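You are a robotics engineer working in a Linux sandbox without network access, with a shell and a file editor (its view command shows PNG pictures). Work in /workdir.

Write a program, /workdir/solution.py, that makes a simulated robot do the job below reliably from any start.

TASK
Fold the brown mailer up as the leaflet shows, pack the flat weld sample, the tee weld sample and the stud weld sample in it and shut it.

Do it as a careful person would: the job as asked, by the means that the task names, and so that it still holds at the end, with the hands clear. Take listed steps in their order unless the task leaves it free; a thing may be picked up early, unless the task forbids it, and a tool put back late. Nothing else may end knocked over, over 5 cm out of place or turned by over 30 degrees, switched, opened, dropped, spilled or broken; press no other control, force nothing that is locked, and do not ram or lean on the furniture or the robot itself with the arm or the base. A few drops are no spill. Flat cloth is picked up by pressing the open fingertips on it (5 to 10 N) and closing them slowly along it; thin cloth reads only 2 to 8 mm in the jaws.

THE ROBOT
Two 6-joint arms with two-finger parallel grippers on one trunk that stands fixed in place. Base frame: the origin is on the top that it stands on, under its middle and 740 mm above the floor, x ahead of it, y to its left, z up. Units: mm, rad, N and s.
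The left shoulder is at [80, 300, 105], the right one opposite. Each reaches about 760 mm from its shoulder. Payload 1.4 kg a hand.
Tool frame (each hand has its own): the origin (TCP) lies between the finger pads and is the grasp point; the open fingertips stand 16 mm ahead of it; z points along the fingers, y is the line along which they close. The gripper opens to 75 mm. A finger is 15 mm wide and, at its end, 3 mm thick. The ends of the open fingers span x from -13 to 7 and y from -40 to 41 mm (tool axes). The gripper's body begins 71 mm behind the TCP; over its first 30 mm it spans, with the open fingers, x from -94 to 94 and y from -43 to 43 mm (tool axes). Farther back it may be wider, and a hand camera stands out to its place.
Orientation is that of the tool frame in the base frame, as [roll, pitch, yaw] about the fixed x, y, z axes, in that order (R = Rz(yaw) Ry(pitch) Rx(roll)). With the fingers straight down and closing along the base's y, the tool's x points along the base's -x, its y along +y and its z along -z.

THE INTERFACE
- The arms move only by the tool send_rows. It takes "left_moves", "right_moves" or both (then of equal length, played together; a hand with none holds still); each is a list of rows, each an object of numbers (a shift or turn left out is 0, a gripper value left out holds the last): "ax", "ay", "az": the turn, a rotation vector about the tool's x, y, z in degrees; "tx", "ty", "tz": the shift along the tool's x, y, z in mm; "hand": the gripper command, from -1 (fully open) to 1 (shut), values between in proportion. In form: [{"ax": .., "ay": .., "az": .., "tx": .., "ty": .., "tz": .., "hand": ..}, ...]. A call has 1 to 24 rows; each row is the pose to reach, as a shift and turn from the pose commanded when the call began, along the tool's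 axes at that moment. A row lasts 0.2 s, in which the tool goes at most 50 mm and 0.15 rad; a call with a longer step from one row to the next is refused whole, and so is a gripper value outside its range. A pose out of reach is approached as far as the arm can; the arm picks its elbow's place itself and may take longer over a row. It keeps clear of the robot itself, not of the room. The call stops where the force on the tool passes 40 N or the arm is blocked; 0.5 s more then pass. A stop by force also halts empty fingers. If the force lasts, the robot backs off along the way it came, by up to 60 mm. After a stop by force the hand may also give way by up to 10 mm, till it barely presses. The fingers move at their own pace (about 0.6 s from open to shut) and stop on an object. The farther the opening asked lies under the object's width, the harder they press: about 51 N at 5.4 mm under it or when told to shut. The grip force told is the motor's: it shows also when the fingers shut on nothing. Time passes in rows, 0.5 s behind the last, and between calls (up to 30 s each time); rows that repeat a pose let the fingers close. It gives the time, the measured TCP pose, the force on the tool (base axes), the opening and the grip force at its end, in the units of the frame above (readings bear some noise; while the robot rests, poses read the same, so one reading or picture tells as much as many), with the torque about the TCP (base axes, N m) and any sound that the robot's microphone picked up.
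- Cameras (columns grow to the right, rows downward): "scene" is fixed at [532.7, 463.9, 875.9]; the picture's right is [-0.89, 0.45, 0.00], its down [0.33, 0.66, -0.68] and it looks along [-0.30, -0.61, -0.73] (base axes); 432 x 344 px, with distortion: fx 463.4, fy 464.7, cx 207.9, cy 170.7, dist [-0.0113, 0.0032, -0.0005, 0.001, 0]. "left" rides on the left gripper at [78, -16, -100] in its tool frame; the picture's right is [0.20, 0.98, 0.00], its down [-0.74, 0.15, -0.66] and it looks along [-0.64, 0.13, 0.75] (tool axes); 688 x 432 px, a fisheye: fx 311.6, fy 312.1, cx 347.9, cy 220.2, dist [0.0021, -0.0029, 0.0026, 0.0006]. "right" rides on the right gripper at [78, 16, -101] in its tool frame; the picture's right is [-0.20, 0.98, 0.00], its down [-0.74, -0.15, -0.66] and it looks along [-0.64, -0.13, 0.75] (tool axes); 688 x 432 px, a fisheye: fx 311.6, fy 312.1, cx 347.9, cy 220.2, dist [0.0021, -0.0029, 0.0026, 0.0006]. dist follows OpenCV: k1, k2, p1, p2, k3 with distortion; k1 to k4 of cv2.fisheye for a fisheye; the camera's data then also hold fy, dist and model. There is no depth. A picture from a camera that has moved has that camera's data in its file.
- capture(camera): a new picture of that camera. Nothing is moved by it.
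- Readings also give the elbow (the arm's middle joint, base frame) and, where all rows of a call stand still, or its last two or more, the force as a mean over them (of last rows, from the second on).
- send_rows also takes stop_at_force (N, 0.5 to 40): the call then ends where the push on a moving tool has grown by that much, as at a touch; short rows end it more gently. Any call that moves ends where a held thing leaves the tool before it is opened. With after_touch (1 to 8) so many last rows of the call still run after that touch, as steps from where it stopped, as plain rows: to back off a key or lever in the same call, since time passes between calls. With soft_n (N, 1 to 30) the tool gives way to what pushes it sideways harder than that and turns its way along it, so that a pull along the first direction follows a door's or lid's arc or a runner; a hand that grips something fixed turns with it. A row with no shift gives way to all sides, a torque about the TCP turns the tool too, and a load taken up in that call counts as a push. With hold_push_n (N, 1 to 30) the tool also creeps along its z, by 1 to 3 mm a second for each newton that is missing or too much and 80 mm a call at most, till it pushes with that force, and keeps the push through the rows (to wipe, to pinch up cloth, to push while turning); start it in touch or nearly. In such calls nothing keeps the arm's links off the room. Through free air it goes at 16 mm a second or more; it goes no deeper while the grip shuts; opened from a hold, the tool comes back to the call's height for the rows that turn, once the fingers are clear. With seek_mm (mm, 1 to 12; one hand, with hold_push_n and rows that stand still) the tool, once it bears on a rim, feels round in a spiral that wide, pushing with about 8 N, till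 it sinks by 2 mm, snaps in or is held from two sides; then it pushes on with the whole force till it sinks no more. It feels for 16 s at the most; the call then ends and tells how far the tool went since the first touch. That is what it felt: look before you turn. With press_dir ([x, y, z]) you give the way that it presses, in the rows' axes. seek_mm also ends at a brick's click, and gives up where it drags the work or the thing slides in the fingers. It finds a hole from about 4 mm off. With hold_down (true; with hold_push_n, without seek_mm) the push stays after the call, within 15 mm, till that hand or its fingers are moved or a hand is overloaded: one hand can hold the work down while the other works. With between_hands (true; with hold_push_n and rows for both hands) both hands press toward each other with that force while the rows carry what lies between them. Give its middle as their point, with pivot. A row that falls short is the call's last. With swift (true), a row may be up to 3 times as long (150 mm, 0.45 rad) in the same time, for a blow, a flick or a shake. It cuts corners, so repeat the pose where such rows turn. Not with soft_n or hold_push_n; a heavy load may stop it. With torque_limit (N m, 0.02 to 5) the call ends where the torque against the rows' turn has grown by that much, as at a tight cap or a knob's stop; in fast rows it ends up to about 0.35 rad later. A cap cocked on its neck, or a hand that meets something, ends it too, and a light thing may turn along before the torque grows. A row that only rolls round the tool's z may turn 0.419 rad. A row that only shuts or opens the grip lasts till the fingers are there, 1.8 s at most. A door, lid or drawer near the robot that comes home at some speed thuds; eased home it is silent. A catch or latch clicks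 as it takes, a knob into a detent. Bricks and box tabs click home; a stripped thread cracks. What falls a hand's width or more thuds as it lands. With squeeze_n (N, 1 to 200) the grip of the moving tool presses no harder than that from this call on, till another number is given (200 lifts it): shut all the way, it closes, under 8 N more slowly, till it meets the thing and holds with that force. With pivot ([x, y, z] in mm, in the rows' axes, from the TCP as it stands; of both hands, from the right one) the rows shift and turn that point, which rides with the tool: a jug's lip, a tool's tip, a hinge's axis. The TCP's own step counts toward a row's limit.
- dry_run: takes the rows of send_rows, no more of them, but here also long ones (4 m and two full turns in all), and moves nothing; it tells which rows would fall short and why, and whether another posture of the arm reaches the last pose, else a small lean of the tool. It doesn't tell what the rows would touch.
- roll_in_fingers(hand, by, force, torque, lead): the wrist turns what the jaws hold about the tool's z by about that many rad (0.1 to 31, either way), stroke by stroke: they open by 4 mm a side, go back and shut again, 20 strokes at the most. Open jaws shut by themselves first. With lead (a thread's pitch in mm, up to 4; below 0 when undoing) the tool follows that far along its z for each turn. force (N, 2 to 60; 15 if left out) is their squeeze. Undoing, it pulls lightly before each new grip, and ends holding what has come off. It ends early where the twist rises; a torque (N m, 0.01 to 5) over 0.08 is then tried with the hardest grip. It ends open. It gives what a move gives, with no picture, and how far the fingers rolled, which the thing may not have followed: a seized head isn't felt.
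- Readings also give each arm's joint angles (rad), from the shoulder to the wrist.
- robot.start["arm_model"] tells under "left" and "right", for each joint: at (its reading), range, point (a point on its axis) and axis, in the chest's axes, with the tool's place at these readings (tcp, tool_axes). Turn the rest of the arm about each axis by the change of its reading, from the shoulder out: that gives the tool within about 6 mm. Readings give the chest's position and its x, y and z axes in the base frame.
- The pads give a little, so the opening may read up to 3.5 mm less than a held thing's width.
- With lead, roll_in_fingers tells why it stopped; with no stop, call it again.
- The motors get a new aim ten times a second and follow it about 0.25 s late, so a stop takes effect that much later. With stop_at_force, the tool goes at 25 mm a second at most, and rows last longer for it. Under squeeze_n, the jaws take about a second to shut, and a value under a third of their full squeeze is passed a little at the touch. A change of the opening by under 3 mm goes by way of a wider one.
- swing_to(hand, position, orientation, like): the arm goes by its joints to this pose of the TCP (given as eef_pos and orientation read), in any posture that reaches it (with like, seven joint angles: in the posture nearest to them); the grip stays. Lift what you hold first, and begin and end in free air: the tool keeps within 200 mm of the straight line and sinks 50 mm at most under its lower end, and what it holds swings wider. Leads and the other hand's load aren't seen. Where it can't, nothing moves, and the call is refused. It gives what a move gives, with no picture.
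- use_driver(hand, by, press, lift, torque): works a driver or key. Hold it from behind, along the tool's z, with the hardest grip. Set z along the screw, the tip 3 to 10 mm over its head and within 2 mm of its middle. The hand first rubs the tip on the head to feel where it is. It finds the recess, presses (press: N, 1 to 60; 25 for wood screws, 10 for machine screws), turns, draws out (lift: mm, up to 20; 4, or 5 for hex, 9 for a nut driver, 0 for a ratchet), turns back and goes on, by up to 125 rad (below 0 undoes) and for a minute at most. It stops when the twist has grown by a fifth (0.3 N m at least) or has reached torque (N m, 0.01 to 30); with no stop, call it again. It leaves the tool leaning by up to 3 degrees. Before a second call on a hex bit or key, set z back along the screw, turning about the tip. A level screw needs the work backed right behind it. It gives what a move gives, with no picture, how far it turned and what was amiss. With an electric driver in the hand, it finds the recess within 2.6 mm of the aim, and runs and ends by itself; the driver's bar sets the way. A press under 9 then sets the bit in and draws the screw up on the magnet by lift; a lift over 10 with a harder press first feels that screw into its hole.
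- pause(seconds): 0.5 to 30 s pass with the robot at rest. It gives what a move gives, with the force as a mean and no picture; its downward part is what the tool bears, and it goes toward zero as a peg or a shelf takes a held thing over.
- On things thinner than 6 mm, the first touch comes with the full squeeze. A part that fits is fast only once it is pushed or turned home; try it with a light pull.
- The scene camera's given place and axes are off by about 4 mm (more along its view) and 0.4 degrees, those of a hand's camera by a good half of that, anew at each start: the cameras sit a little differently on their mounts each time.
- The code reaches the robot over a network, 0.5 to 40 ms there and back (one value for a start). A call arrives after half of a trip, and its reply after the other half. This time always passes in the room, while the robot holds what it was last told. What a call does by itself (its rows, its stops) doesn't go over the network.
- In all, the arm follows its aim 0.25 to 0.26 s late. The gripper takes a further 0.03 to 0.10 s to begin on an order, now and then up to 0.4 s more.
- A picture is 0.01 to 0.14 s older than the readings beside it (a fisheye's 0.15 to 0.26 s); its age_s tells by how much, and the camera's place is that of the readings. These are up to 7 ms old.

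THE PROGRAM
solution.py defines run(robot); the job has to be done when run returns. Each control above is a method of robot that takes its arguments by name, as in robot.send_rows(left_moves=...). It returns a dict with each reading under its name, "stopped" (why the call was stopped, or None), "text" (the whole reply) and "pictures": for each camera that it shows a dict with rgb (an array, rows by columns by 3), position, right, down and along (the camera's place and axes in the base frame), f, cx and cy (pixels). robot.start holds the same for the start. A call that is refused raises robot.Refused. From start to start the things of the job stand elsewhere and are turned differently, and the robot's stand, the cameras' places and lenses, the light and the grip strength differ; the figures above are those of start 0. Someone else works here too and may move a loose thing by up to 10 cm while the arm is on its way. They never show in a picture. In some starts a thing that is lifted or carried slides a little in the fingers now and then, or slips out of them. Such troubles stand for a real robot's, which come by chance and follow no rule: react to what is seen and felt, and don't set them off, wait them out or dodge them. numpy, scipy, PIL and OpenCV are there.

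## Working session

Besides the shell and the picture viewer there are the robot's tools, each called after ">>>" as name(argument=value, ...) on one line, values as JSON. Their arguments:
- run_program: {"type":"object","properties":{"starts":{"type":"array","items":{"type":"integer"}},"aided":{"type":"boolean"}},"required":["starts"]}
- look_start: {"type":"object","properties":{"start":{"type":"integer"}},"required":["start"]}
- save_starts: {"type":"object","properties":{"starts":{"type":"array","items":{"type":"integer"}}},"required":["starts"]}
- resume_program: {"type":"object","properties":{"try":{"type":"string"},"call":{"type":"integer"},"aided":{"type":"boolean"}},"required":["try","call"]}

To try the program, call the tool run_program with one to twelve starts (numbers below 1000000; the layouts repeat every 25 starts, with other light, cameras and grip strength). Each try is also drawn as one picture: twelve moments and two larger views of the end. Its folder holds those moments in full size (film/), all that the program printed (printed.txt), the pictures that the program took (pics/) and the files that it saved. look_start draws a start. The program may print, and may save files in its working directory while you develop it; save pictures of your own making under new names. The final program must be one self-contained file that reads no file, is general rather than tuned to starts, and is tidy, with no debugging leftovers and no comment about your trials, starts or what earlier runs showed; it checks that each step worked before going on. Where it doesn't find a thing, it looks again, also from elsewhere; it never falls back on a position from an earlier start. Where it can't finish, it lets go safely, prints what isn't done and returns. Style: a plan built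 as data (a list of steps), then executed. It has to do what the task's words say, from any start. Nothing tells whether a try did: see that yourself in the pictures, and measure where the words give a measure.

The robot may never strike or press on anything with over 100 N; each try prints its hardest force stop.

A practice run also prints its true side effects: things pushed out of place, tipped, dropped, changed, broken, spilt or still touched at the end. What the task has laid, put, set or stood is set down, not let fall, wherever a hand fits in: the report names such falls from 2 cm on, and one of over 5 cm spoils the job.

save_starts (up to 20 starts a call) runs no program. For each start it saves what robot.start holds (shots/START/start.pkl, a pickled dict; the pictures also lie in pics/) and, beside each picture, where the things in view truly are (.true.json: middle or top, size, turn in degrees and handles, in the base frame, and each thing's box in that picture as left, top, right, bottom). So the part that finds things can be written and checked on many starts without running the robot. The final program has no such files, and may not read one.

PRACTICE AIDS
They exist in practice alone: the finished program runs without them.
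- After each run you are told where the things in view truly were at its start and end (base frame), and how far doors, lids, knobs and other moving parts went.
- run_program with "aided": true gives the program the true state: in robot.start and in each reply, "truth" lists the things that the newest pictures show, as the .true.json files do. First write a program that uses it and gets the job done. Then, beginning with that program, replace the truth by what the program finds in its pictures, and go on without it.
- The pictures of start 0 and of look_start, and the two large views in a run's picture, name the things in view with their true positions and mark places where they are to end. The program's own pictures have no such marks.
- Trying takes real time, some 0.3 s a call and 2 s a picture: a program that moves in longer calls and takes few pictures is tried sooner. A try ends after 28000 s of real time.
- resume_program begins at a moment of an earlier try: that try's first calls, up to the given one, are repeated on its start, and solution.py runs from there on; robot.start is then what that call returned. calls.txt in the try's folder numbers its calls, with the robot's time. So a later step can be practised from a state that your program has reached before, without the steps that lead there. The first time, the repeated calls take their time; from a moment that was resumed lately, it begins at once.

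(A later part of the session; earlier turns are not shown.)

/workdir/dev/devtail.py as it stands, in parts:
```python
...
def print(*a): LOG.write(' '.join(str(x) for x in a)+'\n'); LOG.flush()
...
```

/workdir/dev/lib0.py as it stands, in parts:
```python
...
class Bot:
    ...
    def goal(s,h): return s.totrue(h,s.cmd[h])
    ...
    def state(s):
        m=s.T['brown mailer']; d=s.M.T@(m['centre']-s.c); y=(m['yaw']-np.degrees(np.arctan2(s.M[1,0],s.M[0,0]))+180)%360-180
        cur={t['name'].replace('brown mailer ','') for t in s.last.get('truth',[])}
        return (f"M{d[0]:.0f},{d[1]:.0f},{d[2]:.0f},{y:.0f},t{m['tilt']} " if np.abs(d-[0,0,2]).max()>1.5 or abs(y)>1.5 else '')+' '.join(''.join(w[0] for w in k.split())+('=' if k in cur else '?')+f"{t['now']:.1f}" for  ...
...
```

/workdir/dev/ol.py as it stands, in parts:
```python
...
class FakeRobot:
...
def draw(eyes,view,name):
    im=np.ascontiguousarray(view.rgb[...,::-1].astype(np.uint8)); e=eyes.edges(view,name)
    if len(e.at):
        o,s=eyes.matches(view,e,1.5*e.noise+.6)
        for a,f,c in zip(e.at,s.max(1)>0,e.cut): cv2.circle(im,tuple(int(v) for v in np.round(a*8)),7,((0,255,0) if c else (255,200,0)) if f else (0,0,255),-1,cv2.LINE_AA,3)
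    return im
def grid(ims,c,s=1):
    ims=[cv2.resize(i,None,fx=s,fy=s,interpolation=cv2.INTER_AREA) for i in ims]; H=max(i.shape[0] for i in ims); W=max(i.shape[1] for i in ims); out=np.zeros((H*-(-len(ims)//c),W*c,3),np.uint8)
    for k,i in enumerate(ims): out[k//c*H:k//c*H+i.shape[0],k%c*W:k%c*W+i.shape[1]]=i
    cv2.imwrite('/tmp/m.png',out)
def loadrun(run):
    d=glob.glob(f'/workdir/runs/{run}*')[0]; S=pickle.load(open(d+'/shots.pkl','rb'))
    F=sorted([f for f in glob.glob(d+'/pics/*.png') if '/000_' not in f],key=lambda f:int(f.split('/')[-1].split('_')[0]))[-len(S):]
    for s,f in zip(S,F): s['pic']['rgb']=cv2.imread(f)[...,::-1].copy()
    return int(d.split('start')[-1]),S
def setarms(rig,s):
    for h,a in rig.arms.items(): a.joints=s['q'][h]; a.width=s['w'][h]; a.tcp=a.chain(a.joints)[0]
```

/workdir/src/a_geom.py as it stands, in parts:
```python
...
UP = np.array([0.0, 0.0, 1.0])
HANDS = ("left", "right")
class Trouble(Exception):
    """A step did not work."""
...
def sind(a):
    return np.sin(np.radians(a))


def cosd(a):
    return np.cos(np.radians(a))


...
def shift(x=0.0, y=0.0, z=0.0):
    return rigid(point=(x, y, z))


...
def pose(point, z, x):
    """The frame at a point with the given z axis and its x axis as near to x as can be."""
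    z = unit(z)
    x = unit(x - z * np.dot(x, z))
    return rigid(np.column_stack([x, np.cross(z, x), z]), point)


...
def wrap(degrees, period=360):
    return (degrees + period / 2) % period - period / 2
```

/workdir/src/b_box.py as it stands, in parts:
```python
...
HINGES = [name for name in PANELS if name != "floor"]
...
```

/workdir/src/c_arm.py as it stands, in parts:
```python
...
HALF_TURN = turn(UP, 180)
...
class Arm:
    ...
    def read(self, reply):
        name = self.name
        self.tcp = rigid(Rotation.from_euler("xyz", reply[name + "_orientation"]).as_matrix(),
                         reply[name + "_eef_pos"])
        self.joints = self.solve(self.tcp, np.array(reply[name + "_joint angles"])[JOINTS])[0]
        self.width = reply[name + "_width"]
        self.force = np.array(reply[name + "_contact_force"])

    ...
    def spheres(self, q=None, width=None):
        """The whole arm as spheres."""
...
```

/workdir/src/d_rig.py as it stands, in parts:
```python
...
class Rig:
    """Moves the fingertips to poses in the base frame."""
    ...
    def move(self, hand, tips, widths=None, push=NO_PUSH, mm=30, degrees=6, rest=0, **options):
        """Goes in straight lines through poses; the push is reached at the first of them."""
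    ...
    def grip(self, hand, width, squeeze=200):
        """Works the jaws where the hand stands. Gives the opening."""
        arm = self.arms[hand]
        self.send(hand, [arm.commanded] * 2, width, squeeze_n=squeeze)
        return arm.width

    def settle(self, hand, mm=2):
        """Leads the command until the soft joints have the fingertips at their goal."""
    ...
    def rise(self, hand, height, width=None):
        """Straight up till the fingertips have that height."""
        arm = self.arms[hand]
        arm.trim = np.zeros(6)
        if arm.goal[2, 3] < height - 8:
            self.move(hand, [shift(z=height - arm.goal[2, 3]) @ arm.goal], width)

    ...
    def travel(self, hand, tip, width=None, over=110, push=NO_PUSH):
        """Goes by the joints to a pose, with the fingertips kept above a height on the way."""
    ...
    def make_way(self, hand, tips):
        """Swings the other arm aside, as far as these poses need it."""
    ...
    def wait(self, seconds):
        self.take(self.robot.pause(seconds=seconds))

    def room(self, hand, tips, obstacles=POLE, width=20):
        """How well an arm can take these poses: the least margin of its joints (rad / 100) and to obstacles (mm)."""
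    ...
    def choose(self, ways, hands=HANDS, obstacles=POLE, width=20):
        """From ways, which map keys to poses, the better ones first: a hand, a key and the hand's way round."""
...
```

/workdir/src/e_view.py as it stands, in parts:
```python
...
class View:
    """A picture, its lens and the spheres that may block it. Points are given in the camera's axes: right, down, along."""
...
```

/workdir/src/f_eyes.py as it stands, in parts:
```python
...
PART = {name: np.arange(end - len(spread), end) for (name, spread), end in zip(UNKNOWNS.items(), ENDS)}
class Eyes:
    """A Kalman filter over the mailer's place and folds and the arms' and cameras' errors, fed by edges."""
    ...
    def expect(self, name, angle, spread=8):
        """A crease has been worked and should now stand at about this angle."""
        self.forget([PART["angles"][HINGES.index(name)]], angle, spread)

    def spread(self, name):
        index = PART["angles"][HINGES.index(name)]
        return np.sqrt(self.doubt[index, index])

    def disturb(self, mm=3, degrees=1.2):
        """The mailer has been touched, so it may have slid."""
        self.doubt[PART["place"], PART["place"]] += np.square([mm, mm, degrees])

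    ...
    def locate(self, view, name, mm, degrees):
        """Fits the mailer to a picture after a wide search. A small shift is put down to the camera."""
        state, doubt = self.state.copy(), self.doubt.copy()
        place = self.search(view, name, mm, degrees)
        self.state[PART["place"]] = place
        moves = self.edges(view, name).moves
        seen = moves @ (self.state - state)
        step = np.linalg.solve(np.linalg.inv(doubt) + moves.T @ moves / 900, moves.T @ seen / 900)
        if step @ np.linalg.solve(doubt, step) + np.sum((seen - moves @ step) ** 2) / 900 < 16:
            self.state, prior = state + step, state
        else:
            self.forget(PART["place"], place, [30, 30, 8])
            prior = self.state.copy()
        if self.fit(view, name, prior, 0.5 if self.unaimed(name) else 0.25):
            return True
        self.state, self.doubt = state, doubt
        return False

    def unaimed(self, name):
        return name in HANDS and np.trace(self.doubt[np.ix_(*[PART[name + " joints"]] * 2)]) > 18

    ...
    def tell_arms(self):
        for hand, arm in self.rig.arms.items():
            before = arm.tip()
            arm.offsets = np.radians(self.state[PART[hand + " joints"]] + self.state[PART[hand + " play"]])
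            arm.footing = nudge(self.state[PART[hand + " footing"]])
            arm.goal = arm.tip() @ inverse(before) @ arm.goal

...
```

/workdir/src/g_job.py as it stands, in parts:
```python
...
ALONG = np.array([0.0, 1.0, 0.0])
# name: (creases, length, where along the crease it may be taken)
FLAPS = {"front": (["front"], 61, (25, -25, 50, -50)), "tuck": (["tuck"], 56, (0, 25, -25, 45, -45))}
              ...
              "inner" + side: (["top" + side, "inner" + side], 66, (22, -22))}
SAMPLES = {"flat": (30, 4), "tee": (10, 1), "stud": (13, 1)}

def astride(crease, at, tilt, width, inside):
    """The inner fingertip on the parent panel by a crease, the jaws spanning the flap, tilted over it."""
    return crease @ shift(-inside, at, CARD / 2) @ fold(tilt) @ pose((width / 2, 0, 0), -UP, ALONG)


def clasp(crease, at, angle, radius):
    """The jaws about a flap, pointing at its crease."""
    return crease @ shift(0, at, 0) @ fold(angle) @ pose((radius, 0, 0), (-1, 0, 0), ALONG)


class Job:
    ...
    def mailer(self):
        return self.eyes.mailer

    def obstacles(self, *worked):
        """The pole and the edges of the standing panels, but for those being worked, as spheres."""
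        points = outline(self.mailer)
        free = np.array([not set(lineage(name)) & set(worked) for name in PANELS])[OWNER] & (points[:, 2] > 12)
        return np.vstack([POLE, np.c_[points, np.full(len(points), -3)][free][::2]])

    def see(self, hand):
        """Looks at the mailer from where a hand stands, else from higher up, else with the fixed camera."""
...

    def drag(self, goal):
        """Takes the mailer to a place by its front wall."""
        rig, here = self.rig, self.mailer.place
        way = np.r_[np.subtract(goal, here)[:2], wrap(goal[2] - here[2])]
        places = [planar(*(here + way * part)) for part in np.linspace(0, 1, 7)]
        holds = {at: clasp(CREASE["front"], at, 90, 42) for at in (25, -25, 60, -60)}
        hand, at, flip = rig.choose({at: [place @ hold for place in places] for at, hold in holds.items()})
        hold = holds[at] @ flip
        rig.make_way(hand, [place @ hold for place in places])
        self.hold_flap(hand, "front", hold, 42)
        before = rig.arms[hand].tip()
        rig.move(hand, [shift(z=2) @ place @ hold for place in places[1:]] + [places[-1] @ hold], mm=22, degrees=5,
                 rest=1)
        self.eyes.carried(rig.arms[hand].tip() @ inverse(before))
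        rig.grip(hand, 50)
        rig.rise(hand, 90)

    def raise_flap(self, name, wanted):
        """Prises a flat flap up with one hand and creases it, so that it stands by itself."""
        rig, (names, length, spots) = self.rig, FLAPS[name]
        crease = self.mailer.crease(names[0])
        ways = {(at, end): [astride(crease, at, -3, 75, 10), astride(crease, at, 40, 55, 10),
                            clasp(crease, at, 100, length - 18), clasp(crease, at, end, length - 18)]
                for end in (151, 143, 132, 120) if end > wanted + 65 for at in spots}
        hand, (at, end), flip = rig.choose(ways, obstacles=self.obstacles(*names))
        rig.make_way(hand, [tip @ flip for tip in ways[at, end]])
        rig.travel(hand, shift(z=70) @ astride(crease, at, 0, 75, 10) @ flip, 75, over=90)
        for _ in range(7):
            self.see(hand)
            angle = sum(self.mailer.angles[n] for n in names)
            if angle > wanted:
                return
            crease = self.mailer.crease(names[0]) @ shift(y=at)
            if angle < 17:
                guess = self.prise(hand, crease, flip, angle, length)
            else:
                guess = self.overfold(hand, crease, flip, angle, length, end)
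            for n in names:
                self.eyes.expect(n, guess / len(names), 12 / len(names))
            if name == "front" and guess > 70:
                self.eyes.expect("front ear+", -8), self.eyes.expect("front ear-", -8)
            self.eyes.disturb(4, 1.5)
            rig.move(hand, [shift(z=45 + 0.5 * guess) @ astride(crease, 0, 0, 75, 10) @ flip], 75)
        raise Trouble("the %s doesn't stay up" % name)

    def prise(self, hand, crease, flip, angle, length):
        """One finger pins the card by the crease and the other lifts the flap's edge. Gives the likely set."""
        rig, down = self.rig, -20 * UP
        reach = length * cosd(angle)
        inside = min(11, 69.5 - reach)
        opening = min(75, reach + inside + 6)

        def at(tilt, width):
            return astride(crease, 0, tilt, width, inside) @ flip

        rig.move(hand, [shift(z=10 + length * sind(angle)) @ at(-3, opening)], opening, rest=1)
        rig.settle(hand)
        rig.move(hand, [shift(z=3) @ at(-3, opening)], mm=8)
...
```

```bash
cd /workdir; for n in 7 15 20; do echo "--- $n"; sed -n "/'wing+'/,\$p" runs/030_start$n/log.txt | sed 's/front ear[+-]:[-0-9/]*//g' | cut -c1-130 | head -$([ $n = 7 ] && echo 75 || echo 32); done; grep -h "^==" runs/030_start{7,15,20}/log.txt | tr '\n' ' '
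```

```text
--- 7
== 174 ('raise_flap', 'wing+', 75) t=352
175 r 103,174,130 e 4,-4,0 F -5,5,-3 w75.0 t2z0  
176 r -451,378,140 e 4,2,-2 F -4,1,2 w75.0 t2z0  
177 l -102,178,90 e -2,0,0 F 12,1,-3 w75.0 t2z0  
178 l -103,178,73 e -3,1,1 F 12,1,-4 w75.0 t2z0  
179 wait t2z0
180 look l  280/352 d -1,1,0  t2z0
181 l -99,178,11 e 1,2,1 F -1,-1,2 w70.0 t2z0  
182 l -99,178,11 e -4,1,0 F 11,1,-1 w70.0 t2z0  
183 l -99,178,11 e -1,0,-1 F -1,-1,1 w70.0 t2z0  
184 l -99,178,4 e 3,0,0 F -10,-2,7 w70.0 t2z0  
185 l -99,178,1 e 3,-1,-1 F 8,-1,20 w69.4 t2z0  
187 l -88,179,11 e -2,-2,-3 F -5,0,18 w55.7 wing-=24  
188 l -97,180,13 e -3,-2,-3 F -1,0,18 w74.2 wing-=7  
189 l -104,179,28 e 1,-3,-6 F -3,0,-4 w75.0 M358,4,110  
192 look l  328/358 d -3,0,0  
199 l -89,180,10 e -3,-3,-3 F -5,1,18 w52.4 wing-=29  
200 l -90,181,18 e 2,-3,-5 F -6,1,18 w47.9 M353,14,111 wing-=51  
201 l -101,181,27 e 3,-2,-6 F -2,1,16 w73.6 wing-=24  
202 l -109,181,42 e 2,-3,-4 F -1,0,-2 w75.0 M353,19,110  
205 look l  311/346 d -3,0,-1  
206 l -106,179,5 e 5,0,0 F -10,-2,2 w59.1 wing-=22  
208 l -73,179,36 e -2,1,1 F -9,0,5 w2.2 M352,17,110 wing-=90  
209 l -46,176,18 e -1,2,0 F 1,0,4 w2.2 M350,16,109 wing-=151  
211 l -58,182,36 e -16,-1,2 F 4,1,0 w2.2 M362,1,109 wing-=93  
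212 l -69,181,36 e -3,-1,2 F -3,-2,1 w49.6 M358,11,109 wing-=90  
216 look l  304/364 d -3,-1,0  
== 216 ('raise_flap', 'wing-', 75) t=438
222 look r  257/317 d -1,-1,0   
224 r -26,-49,43 e -2,-2,2 F -3,5,0 w2.5 M359,13,108 t2z1 front=91  
225 r -28,-49,44 e 0,-2,4 F 5,-4,6 w2.5 M259,-98,72 front=89  
== 227 ('drag', (256, -100, 72)) t=458
232 look r  284/328 d -2,2,1  
238 r 181,-20,12 e -4,1,-4 F 2,0,17 w64.1 top+=11 inner+=12  
239 r 184,-20,13 e -4,2,-4 F 0,0,17 w74.2 top+=2 inner+=-1  
240 r 188,-21,28 e 0,-1,-4 F -1,0,-3 w75.0 M257,-102,73  
243 look r  261/294 d -2,2,0 top+:-1/1  
250 r 180,-21,13 e -7,3,-5 F 7,-2,16 w66.9 top+=11 inner+=12  
251 r 183,-21,13 e -5,3,-4 F 1,0,17 w74.2 top+=2 inner+=-1  
252 r 187,-22,28 e -4,1,-5 F 1,0,-2 w75.0 M255,-106,73  
255 look r  264/292 d -2,2,0  
261 r 180,-20,13 e -9,2,-6 F 6,1,22 w68.9 top+=11 inner+=13  
262 r 183,-20,13 e -8,3,-6 F 2,0,20 w74.2 top+=2 inner+=-1  
263 r 185,-21,28 e -4,-1,-6 F 1,0,-3 w75.0 M253,-108,73  
266 look r  256/291 d -2,1,0  
271 r 181,-20,13 e -7,2,-5 F 6,0,19 w67.8 top+=11 inner+=13  
272 r 184,-20,13 e -7,2,-5 F 2,1,19 w73.9 top+=2 inner+=-1  
273 r 186,-20,28 e -3,0,-5 F 2,0,-3 w74.8 M252,-111,73  
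276 look r  261/293 d -2,2,0  
281 r 181,-19,13 e -8,2,-6 F 5,1,21 w68.6 top+=11 inner+=12  
282 r 183,-19,13 e -8,2,-6 F 1,1,20 w74.2 top+=2 inner+=-1  
283 r 186,-20,28 e -1,-1,-5 F -1,0,-3 w74.8 M250,-114,73  
286 look r  257/289 d -2,2,0  
291 r 180,-20,13 e -5,3,-6 F 6,0,19 w63.3 top+=10 inner+=12  
292 r 183,-19,13 e -3,3,-5 F 2,1,17 w74.2 top+=2 inner+=-1  
293 r 189,-21,28 e -1,0,-5 F 1,1,-3 w75.0 M247,-119,73  
296 look r  257/290 d -2,2,0 tuck:86/89  
301 r 181,-19,13 e -8,2,-6 F 4,1,21 w68.6 top+=11 inner+=12  
302 r 183,-19,13 e -8,2,-5 F 0,1,20 w73.9 top+=2 inner+=-1  
303 r 186,-21,28 e -3,0,-5 F 1,0,-3 w74.8 M245,-121,73  
TROUBLE the inner+ doesn't stay up
== 304 trouble t=591
--- 15
== 199 ('raise_flap', 'wing+', 75) t=381
205 look l  307/363 d -1,1,0  
211 l -95,172,1 e -2,-2,-3 F 4,1,16 w59.4 M434,55,114  
212 l -97,174,11 e 4,-1,-4 F -6,0,15 w57.8 M429,65,115 wing-=21  
213 l -106,173,13 e 5,0,-4 F 0,0,15 w74.2 wing-=5  
214 l -111,172,28 e 1,-1,-3 F -2,0,-3 w74.9 M428,68,114  
217 look l  331/361 d -1,-1,0 wing-:9/5 
223 l -104,176,10 e 6,-3,-4 F -5,1,15 w48.2 M420,84,116 wing-=23  
224 l -96,175,16 e 6,-1,-6 F -3,1,21 w48.2 wing-=47  
225 l -108,175,27 e 8,0,-8 F -2,0,16 w73.9 wing-=22  
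226 l -111,177,42 e -3,-2,-1 F -1,0,-4 w74.9 M419,88,116  
229 look l  319/352 d 0,-3,-1  
231 l -84,174,37 e -2,1,2 F -6,-2,0 w0.0 M419,91,115  
236 look l  310/335 d -1,-2,-1  
237 l -98,174,4 e 6,1,2 F -2,0,2 w60.1 M416,90,117 wing-=3  
238 l -75,173,37 e 4,2,-2 F -8,-1,0 w0.0 M416,92,116 wing-=13  
243 look l  309/341 d -1,-1,0 wing-:16/13  
250 l -96,174,10 e 0,-2,-3 F -5,2,16 w47.5 M413,98,117 wing-=33  
251 l -93,174,16 e 5,0,-5 F -7,2,18 w46.9 M409,105,117 wing-=57  
252 l -106,174,27 e 7,2,-7 F -2,-1,17 w73.6 wing-=28  
253 l -113,173,42 e 4,-1,-5 F -1,0,-3 w74.9 M408,109,116  
256 look l  329/363 d -1,-2,0  
257 l -108,173,8 e 1,0,0 F -2,1,2 w53.1 wing-=26  
259 l -92,170,36 e -5,-1,-2 F -9,-2,0 w0.0 M405,116,114 wing-=29  
264 look l  335/369 d 0,-1,0  
265 l -107,172,9 e 1,0,1 F 1,-1,2 w52.1 wing-=27  
266 l -99,168,36 e 0,1,-2 F -8,-2,0 w0.0 M401,128,111 wing-=30  
TROUBLE the wing- doesn't stay up
== 269 trouble t=498
--- 20
== 177 ('raise_flap', 'wing+', 75) t=337
181 look r  371/402 d 0,0,0  
186 r -99,175,1 e -3,-3,-1 F 0,1,27 w57.6 M351,-19,117  
187 r -90,177,11 e -4,-2,-1 F -5,2,26 w56.3 wing-=24  
188 r -98,177,13 e -4,-3,-1 F -2,1,26 w73.9 wing-=7  
189 r -104,177,28 e 2,-4,-4 F -1,0,-3 w74.9 M351,-15,117  
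192 look r  343/369 d 0,-1,1  
196 r -97,177,1 e -4,-2,-2 F 0,-1,28 w57.6 M352,-19,118  
197 r -90,177,11 e -5,-2,-1 F -6,1,27 w56.3 wing-=30  
198 r -84,177,19 e -6,-2,-2 F -9,4,16 w47.7 M351,-16,118 wing-=53  
199 r -95,178,27 e -5,-2,-2 F -2,-1,16 w73.0 wing-=26  
200 r -104,180,42 e 2,-2,-7 F -1,-1,-3 w74.6 M352,-8,117  
203 look r  338/361 d 0,0,0  
206 r -89,175,37 e 6,-1,2 F 1,-6,12 w1.9 M345,2,117 wing+=89 wing-=86  
207 r -42,176,23 e -3,-1,2 F -3,2,4 w1.9 M348,-7,120 wing-=142  
209 r -68,171,37 e -7,5,2 F -1,-2,10 w1.9 M353,-21,116 wing-=92  
210 r -68,171,37 e -1,1,-1 F -1,4,0 w49.9 wing-=85  
214 look r  369/399 d 0,-1,0  
== 214 ('raise_flap', 'wing-', 75) t=417
219 look r  339/385 d 0,-1,1  
221 r -60,-54,43 e 0,1,0 F 0,-4,3 w2.6 M351,-22,116  
222 r -58,-57,43 e -2,1,0 F 4,-3,4 w2.6 M249,-101,73  
== 224 ('drag', (256, -100, 72)) t=431
228 look r  278/317 d 2,1,1  
234 r 182,-23,1 e 0,1,-1 F -3,3,19 w62.4 M250,-99,74  
235 r 176,-21,12 e -1,1,-3 F 7,1,15 w61.8 M252,-101,74 top+=7 inner+=15  
236 r 183,-20,14 e -1,1,-3 F 1,1,18 w74.2 top+=1 inner+=-1  
237 r 195,-21,29 e -6,1,-5 F 0,0,-4 w74.9 M248,-113,74  
240 look r  258/288 d 1,1,0  
245 r 180,-22,1 e 2,-1,-2 F 3,0,21 w64.0 M250,-109,74  
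246 r 174,-23,12 e 1,-1,-4 F 7,1,15 w63.4 M252,-111,75 top+=10 inner+=11  
247 r 179,-23,14 e 2,-1,-3 F 1,0,17 w73.9 top+=1 inner+=-1  
== 2 ('find_mailer',) t=1 == 17 ('survey', 'right') t=24 == 27 ('survey', 'left') t=44 == 64 ('raise_flap', 'front', 50) t=123 == 74 ('drag', (334, 8, 108)) t=135 == 88 ('raise_flap', 'front', 80) t=166 == 125 ('raise_flap', 'tuck', 80) t=247 == 174 ('raise_flap', 'wing+', 75) t=352 == 216 ('raise_flap', 'wing-', 75) t=438 == 227 ('drag', (256, -100, 72)) t=458 == 304 trouble t=591 == 2 ('find_mailer',) t=1 == 16 ('survey', 'right') t=21 == 29 ('survey', 'left') t=40 == 66 ('raise_flap', 'front', 50) t=115 == 76 ('drag', (334, 8, 108)) t=127 == 80 ('raise_flap', 'front', 80) t=130 == 145 ('raise_flap', 'tuck', 80) t=269 == 199 ('raise_flap', 'wing+', 75) t=381 == 269 trouble t=498 == 2 ('find_mailer',) t=1 == 16 ('survey', 'right') t=20 == 29 ('survey', 'left') t=39 == 65 ('raise_flap', 'front', 50) t=119 == 75 ('drag', (334, 8, 108)) t=131 == 79 ('raise_flap', 'front', 80) t=134 == 118 ('raise_flap', 'tuck', 80) t=216 == 177 ('raise_flap', 'wing+', 75) t=337 == 214 ('raise_flap', 'wing-', 75) t=417 == 224 ('drag', (256, -100, 72)) t=431 == 299 trouble t=563 
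```

```bash
cd /workdir; sed -n "/'front', 80/,/'tuck'/p" runs/030_start15/log.txt | sed 's/front ear[+-]:[-0-9/]*//g' | cut -c1-130 | head -60; cat > /tmp/t12.py <<'E'
exec(open('/workdir/dev/ol.py').read())
ims=[]
for run,calls in(('030_start3',(19,270)),('030_start7',(243,232))):
    st,S=loadrun(run); r=FakeRobot(st); rig=Rig(r); e=Eyes(rig)
    for s in S:
        if s['call'] in calls:
            h=s['cam']; setarms(rig,s); e.state=s['post'][0].copy(); e.tell_arms(); v=View(s['pic'],rig.spheres()); ims.append(draw(e,v,h))
grid(ims,2)
E
python3 /tmp/t12.py
```

```text
== 80 ('raise_flap', 'front', 80) t=130
86 look l  337/386 d 3,1,0  
91 l 0,230,1 e -2,3,-2 F -2,0,23 w65.0 M329,4,107  
92 l 0,225,12 e -2,2,-3 F 4,4,21 w63.4 tuck=22  
93 l 0,230,13 e -1,2,-2 F 2,1,20 w73.9 tuck=6  
97 look l  304/364 d 3,2,0  
101 l 0,229,1 e 0,4,-1 F -2,0,24 w64.4 M325,3,107  
102 l 0,223,12 e 0,3,-2 F 3,5,22 w62.7 tuck=28  
103 l 1,222,21 e 0,4,-3 F 4,7,18 w50.5 M332,8,108 tuck=48  
104 l 1,229,27 e 0,5,-2 F -4,1,20 w73.6 tuck=23  
105 l 2,234,42 e -2,-1,-6 F -3,0,-3 w74.9 M337,9,108  
108 look l  293/345 d 2,2,0  
111 l 3,219,40 e -2,2,-2 F -5,2,4 w6.9 M344,16,110 tuck=74  
112 l 3,230,40 e -1,2,-3 F -3,1,2 w50.5 M355,20,110 tuck=40  
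116 look l  345/393 d 1,1,0  
119 l 0,243,39 e -1,1,0 F -2,1,0 w4.3 M384,35,111 tuck=47  
121 l 4,269,20 e -3,-4,-1 F 6,3,1 w0.0 M437,61,113 tuck=17  
123 l 0,300,39 e -2,0,-2 F -1,1,-3 w0.0 M435,60,112 tuck=31  
128 look l  372/415 d 3,3,1 tuck:58/31 
135 look l  323/366 d 3,2,1  
137 l 2,216,39 e 1,-4,1 F 1,0,1 w2.6 M441,67,114 front=86 tuck=86  
138 l 10,182,20 e -10,-4,2 F 6,6,5 w2.6 M442,61,115 tuck=145  
140 l 5,205,39 e -1,3,1 F -7,0,5 w2.6 M436,49,111 tuck=91  
141 l 2,205,39 e -1,-1,1 F 4,0,-2 w50.2 M435,52,111 tuck=87  
145 look l  346/388 d 2,2,0  
== 145 ('raise_flap', 'tuck', 80) t=269
```

View /tmp/m.png

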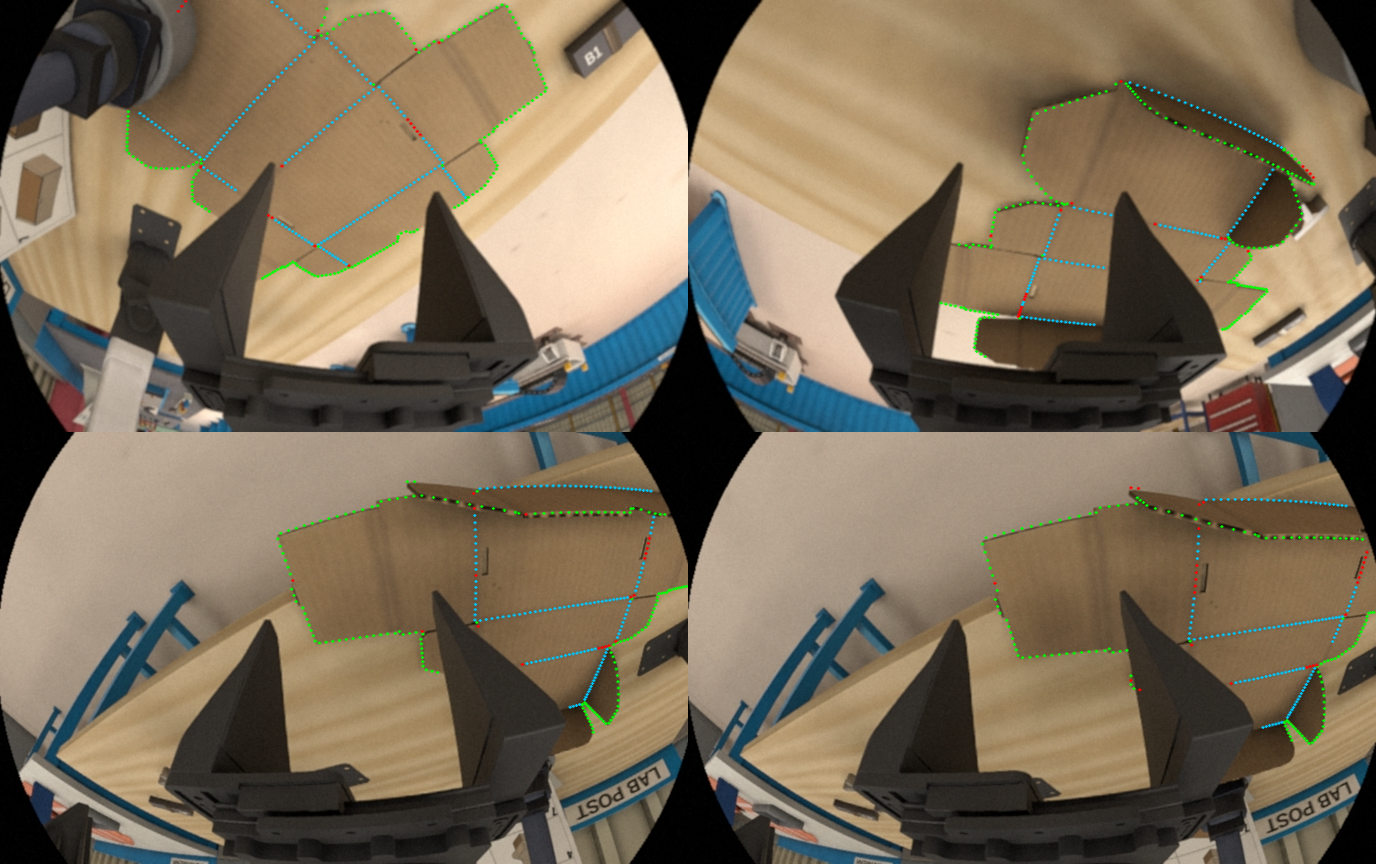

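```bash
cd /workdir; python3 - <<'E'
p='/workdir/src/g_job.py'; s=open(p).read()
old=s[s.index("    def raise_flap(self"):]
new='''    def raise_flap(self, name, wanted):
        """Prises a flat flap up with one hand and creases it, so that it stands by itself."""
        rig, (names, length, inside, spots) = self.rig, FLAPS[name]
        crease = self.mailer.crease(name)
        ways = {(at, end): [astride(crease, at, -3, 75, inside), astride(crease, at, 46, 55, inside),
                            clasp(crease, at, 100, length - 20), clasp(crease, at, end, length - 20)]
                for end in (151, 143, 132, 120) if end > wanted + 65 for at in spots}
        hand, (at, end), flip = rig.choose(ways, obstacles=self.obstacles(*names))
        rig.make_way(hand, [tip @ flip for tip in ways[at, end]])
        rig.travel(hand, shift(z=70) @ astride(crease, at, 0, 75, 10) @ flip, 75, over=90)
        for attempt in range(8):
            self.see(hand)
            angle = sum(self.mailer.angles[n] for n in names)
            if angle > wanted:
                return
            crease = self.mailer.crease(name) @ shift(y=at)
            if angle < 32:
                guess = self.prise(hand, crease, flip, angle, length, inside)
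                self.eyes.expect(name, guess, 8)
                self.eyes.loosen(names[:-1], 3)
            else:
                guess = self.overfold(hand, crease, flip, angle, length, end)
                for n in names:
                    self.eyes.expect(n, guess / len(names), 14 / len(names))
            if name == "front" and guess > 70:
                self.eyes.loosen(["front ear+", "front ear-"], 8)
            self.eyes.disturb(5, 1.5)
            rig.move(hand, [shift(z=45 + 0.5 * guess) @ astride(crease, 0, 0, 75, 5) @ flip], 75)
        raise Trouble("the %s doesn't stay up" % name)

    def prise(self, hand, crease, flip, angle, length, inside):
        """One finger pins the card by the crease and the other lifts the flap's edge. Gives the likely set."""
        rig, arm, down = self.rig, self.rig.arms[hand], -19 * UP
        reach = length * cosd(angle)
        inside = min(inside, 69.5 - reach)
        opening = min(75, reach + inside + 7)

        def at(tilt, width):
            return astride(crease, 0, tilt, width, inside) @ flip

        rig.move(hand, [shift(z=10 + length * sind(angle)) @ at(-3, opening)], opening, rest=1)
        rig.settle(hand)
        rig.move(hand, [shift(z=3) @ at(-3, opening)], mm=8)
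        rig.move(hand, [at(-3, opening)], push=down, mm=4, rest=1)
        shut = reach - 18
        rig.grip(hand, shut, 14 if angle < 12 else 10)
        for tilt in (20, 33, 46) if angle < 12 else (25, 46):
            rig.move(hand, [at(tilt, arm.width)], push=down, degrees=3)
            if arm.width < shut + 4:
                break
        else:
            rig.wait(6)
        widths = np.linspace(arm.width, 75, int((75 - arm.width) / 4) + 2)[1:]
        rig.move(hand, [at(tilt, width) for width in widths], widths, push=down, rest=1, squeeze_n=200)
        rig.move(hand, [shift(z=15) @ at(tilt, 75)])
        return 0.6 * (angle + tilt) - 3

    def grab(self, hand, crease, flip, angle, length):
        """Closes the rising jaws on a slanting flap's end, which stands it up. Gives the radius of the grip."""
        rig, arm = self.rig, self.rig.arms[hand]

        def at(slant, overlap):
            tip = length * sind(slant) - overlap
            middle = (tip * cosd(slant) / sind(slant) + length * cosd(slant)) / 2
            return crease @ pose((middle, 0, tip), -UP, ALONG) @ flip

        height = max(4, length * sind(angle) - 22)
        slants = np.linspace(angle, 90, 60)
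        spans = 2.5 + (length * sind(slants) - height) * cosd(slants) / sind(slants)
        overlap = length * sind(angle) - height
        rig.move(hand, [shift(z=overlap + 8) @ at(angle, overlap), at(angle, overlap)], min(75, spans[0] + 24), rest=1)
        width = rig.grip(hand, max(0, spans[0] - 9), 9)
        slant = slants[np.abs(spans - width).argmin()]
        overlap = min(26, length * sind(slant) - height)
        widths = np.linspace(max(width, 3), 3, int(width / 3.5) + 2)[1:]
        tips = [at(np.degrees(np.arctan2(overlap, width - 3)), overlap) for width in widths]
        rig.move(hand, tips, np.maximum(widths - 5, 0), mm=8, squeeze_n=16)
        rig.grip(hand, 0)
        return length - overlap

    def overfold(self, hand, crease, flip, angle, length, end):
        """Folds a flap far over between the jaws and holds it till its crease has set. Gives the likely set."""
        rig = self.rig
        radius = self.grab(hand, crease, flip, min(angle, 88), length)
        caught = 1.2 < rig.arms[hand].width < 3.9
        if caught:
            arc = [clasp(crease, 0, a, radius) @ flip for a in np.linspace(90, end, 5)]
            rig.move(hand, arc[1:], degrees=5.1)
            rig.wait(14)
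            rig.move(hand, arc[-2::-1], degrees=7.7)
        rig.grip(hand, 50)
        rig.rise(hand, length + 15)
        return 0.58 * end if caught else angle + 5
'''
s=s.replace(old,new)
old=s[s.index("# name: (creases"):s.index("SAMPLES = {")]
new='''# name: (creases, length, how far inside the crease the card is pinned, where along the crease that may be)
FLAPS = {"front": (["front"], 61, 11, (25, -25, 50, -50)), "tuck": (["tuck"], 56, 11, (0, 25, -25, 45, -45))}
for side in "+-":
    FLAPS |= {"wing" + side: (["wing" + side], 52.5, 12, (0, 6, -6)),
              "inner" + side: (["top" + side, "inner" + side], 59.3, 2, (22, -22))}
'''
s=s.replace(old,new)
s=s.replace('''        way = np.r_[np.subtract(goal, here)[:2], wrap(goal[2] - here[2])]
''','''        way = np.r_[np.subtract(goal, here)[:2], wrap(goal[2] - here[2])]
        if np.hypot(*way[:2]) < slack and abs(way[2]) < slack / 3:
            return
''').replace("def drag(self, goal):","def drag(self, goal, slack=12):")
open(p,'w').write(s)
p='/workdir/src/f_eyes.py'; s=open(p).read()
s=s.replace('''    def spread(self''','''    def loosen(self, names, spread):
        """These creases may have given a little."""
        for index in (PART["angles"][HINGES.index(name)] for name in names):
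            self.doubt[index, index] += spread ** 2

    def spread(self''')
s=s.replace("/ 900 < 16:","/ 900 < (50 if self.unaimed(name) else 16):")
open(p,'w').write(s)
E
cat > /tmp/t11.py <<'E'
exec(open('/workdir/dev/ol.py').read())
job=Job(FakeRobot(3)); rig=job.rig; e=job.eyes
def test(place,name,ang,end=151,hands=HANDS):
    e.state[:3]=place
    for k in HINGES: e.expect(k,ang.get(k,0))
    names,length,inside,spots=FLAPS[name]; crease=job.mailer.crease(name); ob=job.obstacles(*names); best=[]
    for h in hands:
     for at in spots[:2]:
      for k,f in enumerate((np.eye(4),HALF_TURN)):
        tips=[astride(crease, at, -3, 75, inside), astride(crease, at, 46, 55, inside),clasp(crease, at, 100, length - 20), clasp(crease, at, end, length - 20)]
        best.append((rig.room(h,[t@f for t in tips],ob),h[0],at,k))
    return max(best)
A=dict(front=88); B=dict(A,**{k+s:42 for k in('top','inner') for s in '+-'})
for name,h,ys,xs,yaws,ang in(('inner+','right',(-100,-70,-40,-10),(170,195,220),(70,80,90,100),A),('tuck','left',(-20,10,40),(320,345),(100,108,116),B),('wing+','right',(-20,10,40),(320,345),(100,108,116),dict(B,tuck=88)),('wing-','left',(-20,10,40),(320,345),(100,108,116),dict(B,tuck=88,**{'wing+':88}))):
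    print(name,yaws)
    for x in xs:
        for y in ys: print('  ',x,y,['%3d %s%+d/%d'%test((x,y,w),name,ang,hands=[h]) for w in yaws])
E
python3 /tmp/t11.py
```

```text
inner+ (70, 80, 90, 100)
   170 -100 [' 11 r-22/1', ' 12 r-22/1', ' 12 r-22/1', ' 12 r-22/1']
   170 -70 [' 11 r-22/1', ' 12 r-22/1', ' 12 r-22/1', ' 12 r-22/1']
   170 -40 [' 12 r-22/1', ' 12 r-22/1', ' 12 r-22/1', ' 12 r-22/1']
   170 -10 ['-99 r+22/1', ' -4 r-22/1', '  7 r-22/1', ' 12 r-22/1']
   195 -100 [' 12 r-22/1', ' 12 r-22/1', ' 12 r-22/1', '  6 r-22/1']
   195 -70 [' 12 r-22/1', ' 12 r-22/1', ' 12 r-22/1', '  9 r-22/1']
   195 -40 [' 12 r-22/1', ' 12 r-22/1', ' 12 r-22/1', ' 11 r-22/1']
   195 -10 ['-99 r+22/1', '-99 r+22/1', '  1 r-22/1', ' 12 r-22/1']
   220 -100 [' 12 r-22/1', ' 12 r-22/1', ' 12 r-22/1', ' -1 r-22/1']
   220 -70 [' 12 r-22/1', ' 12 r-22/1', ' 12 r-22/1', '  3 r-22/1']
   220 -40 ['  4 r-22/1', ' 12 r-22/1', ' 12 r-22/1', '  5 r-22/1']
   220 -10 ['-99 r+22/1', '-99 r+22/1', ' -6 r+22/1', '  7 r-22/1']
tuck (100, 108, 116)
   320 -20 ['-11 l+0/1', '  4 l+0/1', ' 11 l+0/1']
   320 10 [' -6 l+0/1', '  8 l+0/1', ' 11 l+0/1']
   320 40 [' -2 l+0/1', '  9 l+0/1', ' 12 l+0/1']
   345 -20 ['-24 l+0/1', ' -9 l+0/1', ' 11 l+0/1']
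   345 10 ['-17 l+0/1', ' -4 l+0/1', ' 13 l+0/1']
   345 40 ['-12 l+0/1', ' -1 l+0/1', ' 14 l+0/1']
wing+ (100, 108, 116)
   320 -20 [' 26 r+0/0', ' 12 r+0/0', '  8 r+0/0']
   320 10 [' 27 r+0/0', ' 25 r+0/0', '  7 r+0/0']
   320 40 [' 27 r+0/0', ' 27 r+0/0', ' 22 r+0/0']
   345 -20 [' 27 r+0/0', ' 26 r+0/0', ' 26 r+0/0']
   345 10 [' 27 r+0/0', ' 27 r+0/0', ' 27 r+0/0']
   345 40 [' 27 r+0/0', ' 27 r+0/0', ' 27 r+0/0']
wing- (100, 108, 116)
   320 -20 [' 19 l+6/1', '  8 l+0/1', '-99 l+6/1']
   320 10 [' 19 l+6/1', ' 19 l+6/1', ' 16 l+6/1']
   320 40 [' 19 l+6/1', ' 19 l+6/1', ' 19 l+6/1']
   345 -20 [' 16 l+0/1', '  0 l+6/1', '-99 l+6/1']
   345 10 [' 19 l+6/1', ' 19 l+6/1', '  8 l+0/1']
   345 40 [' 19 l+6/1', ' 19 l+6/1', ' 19 l+6/1']
```

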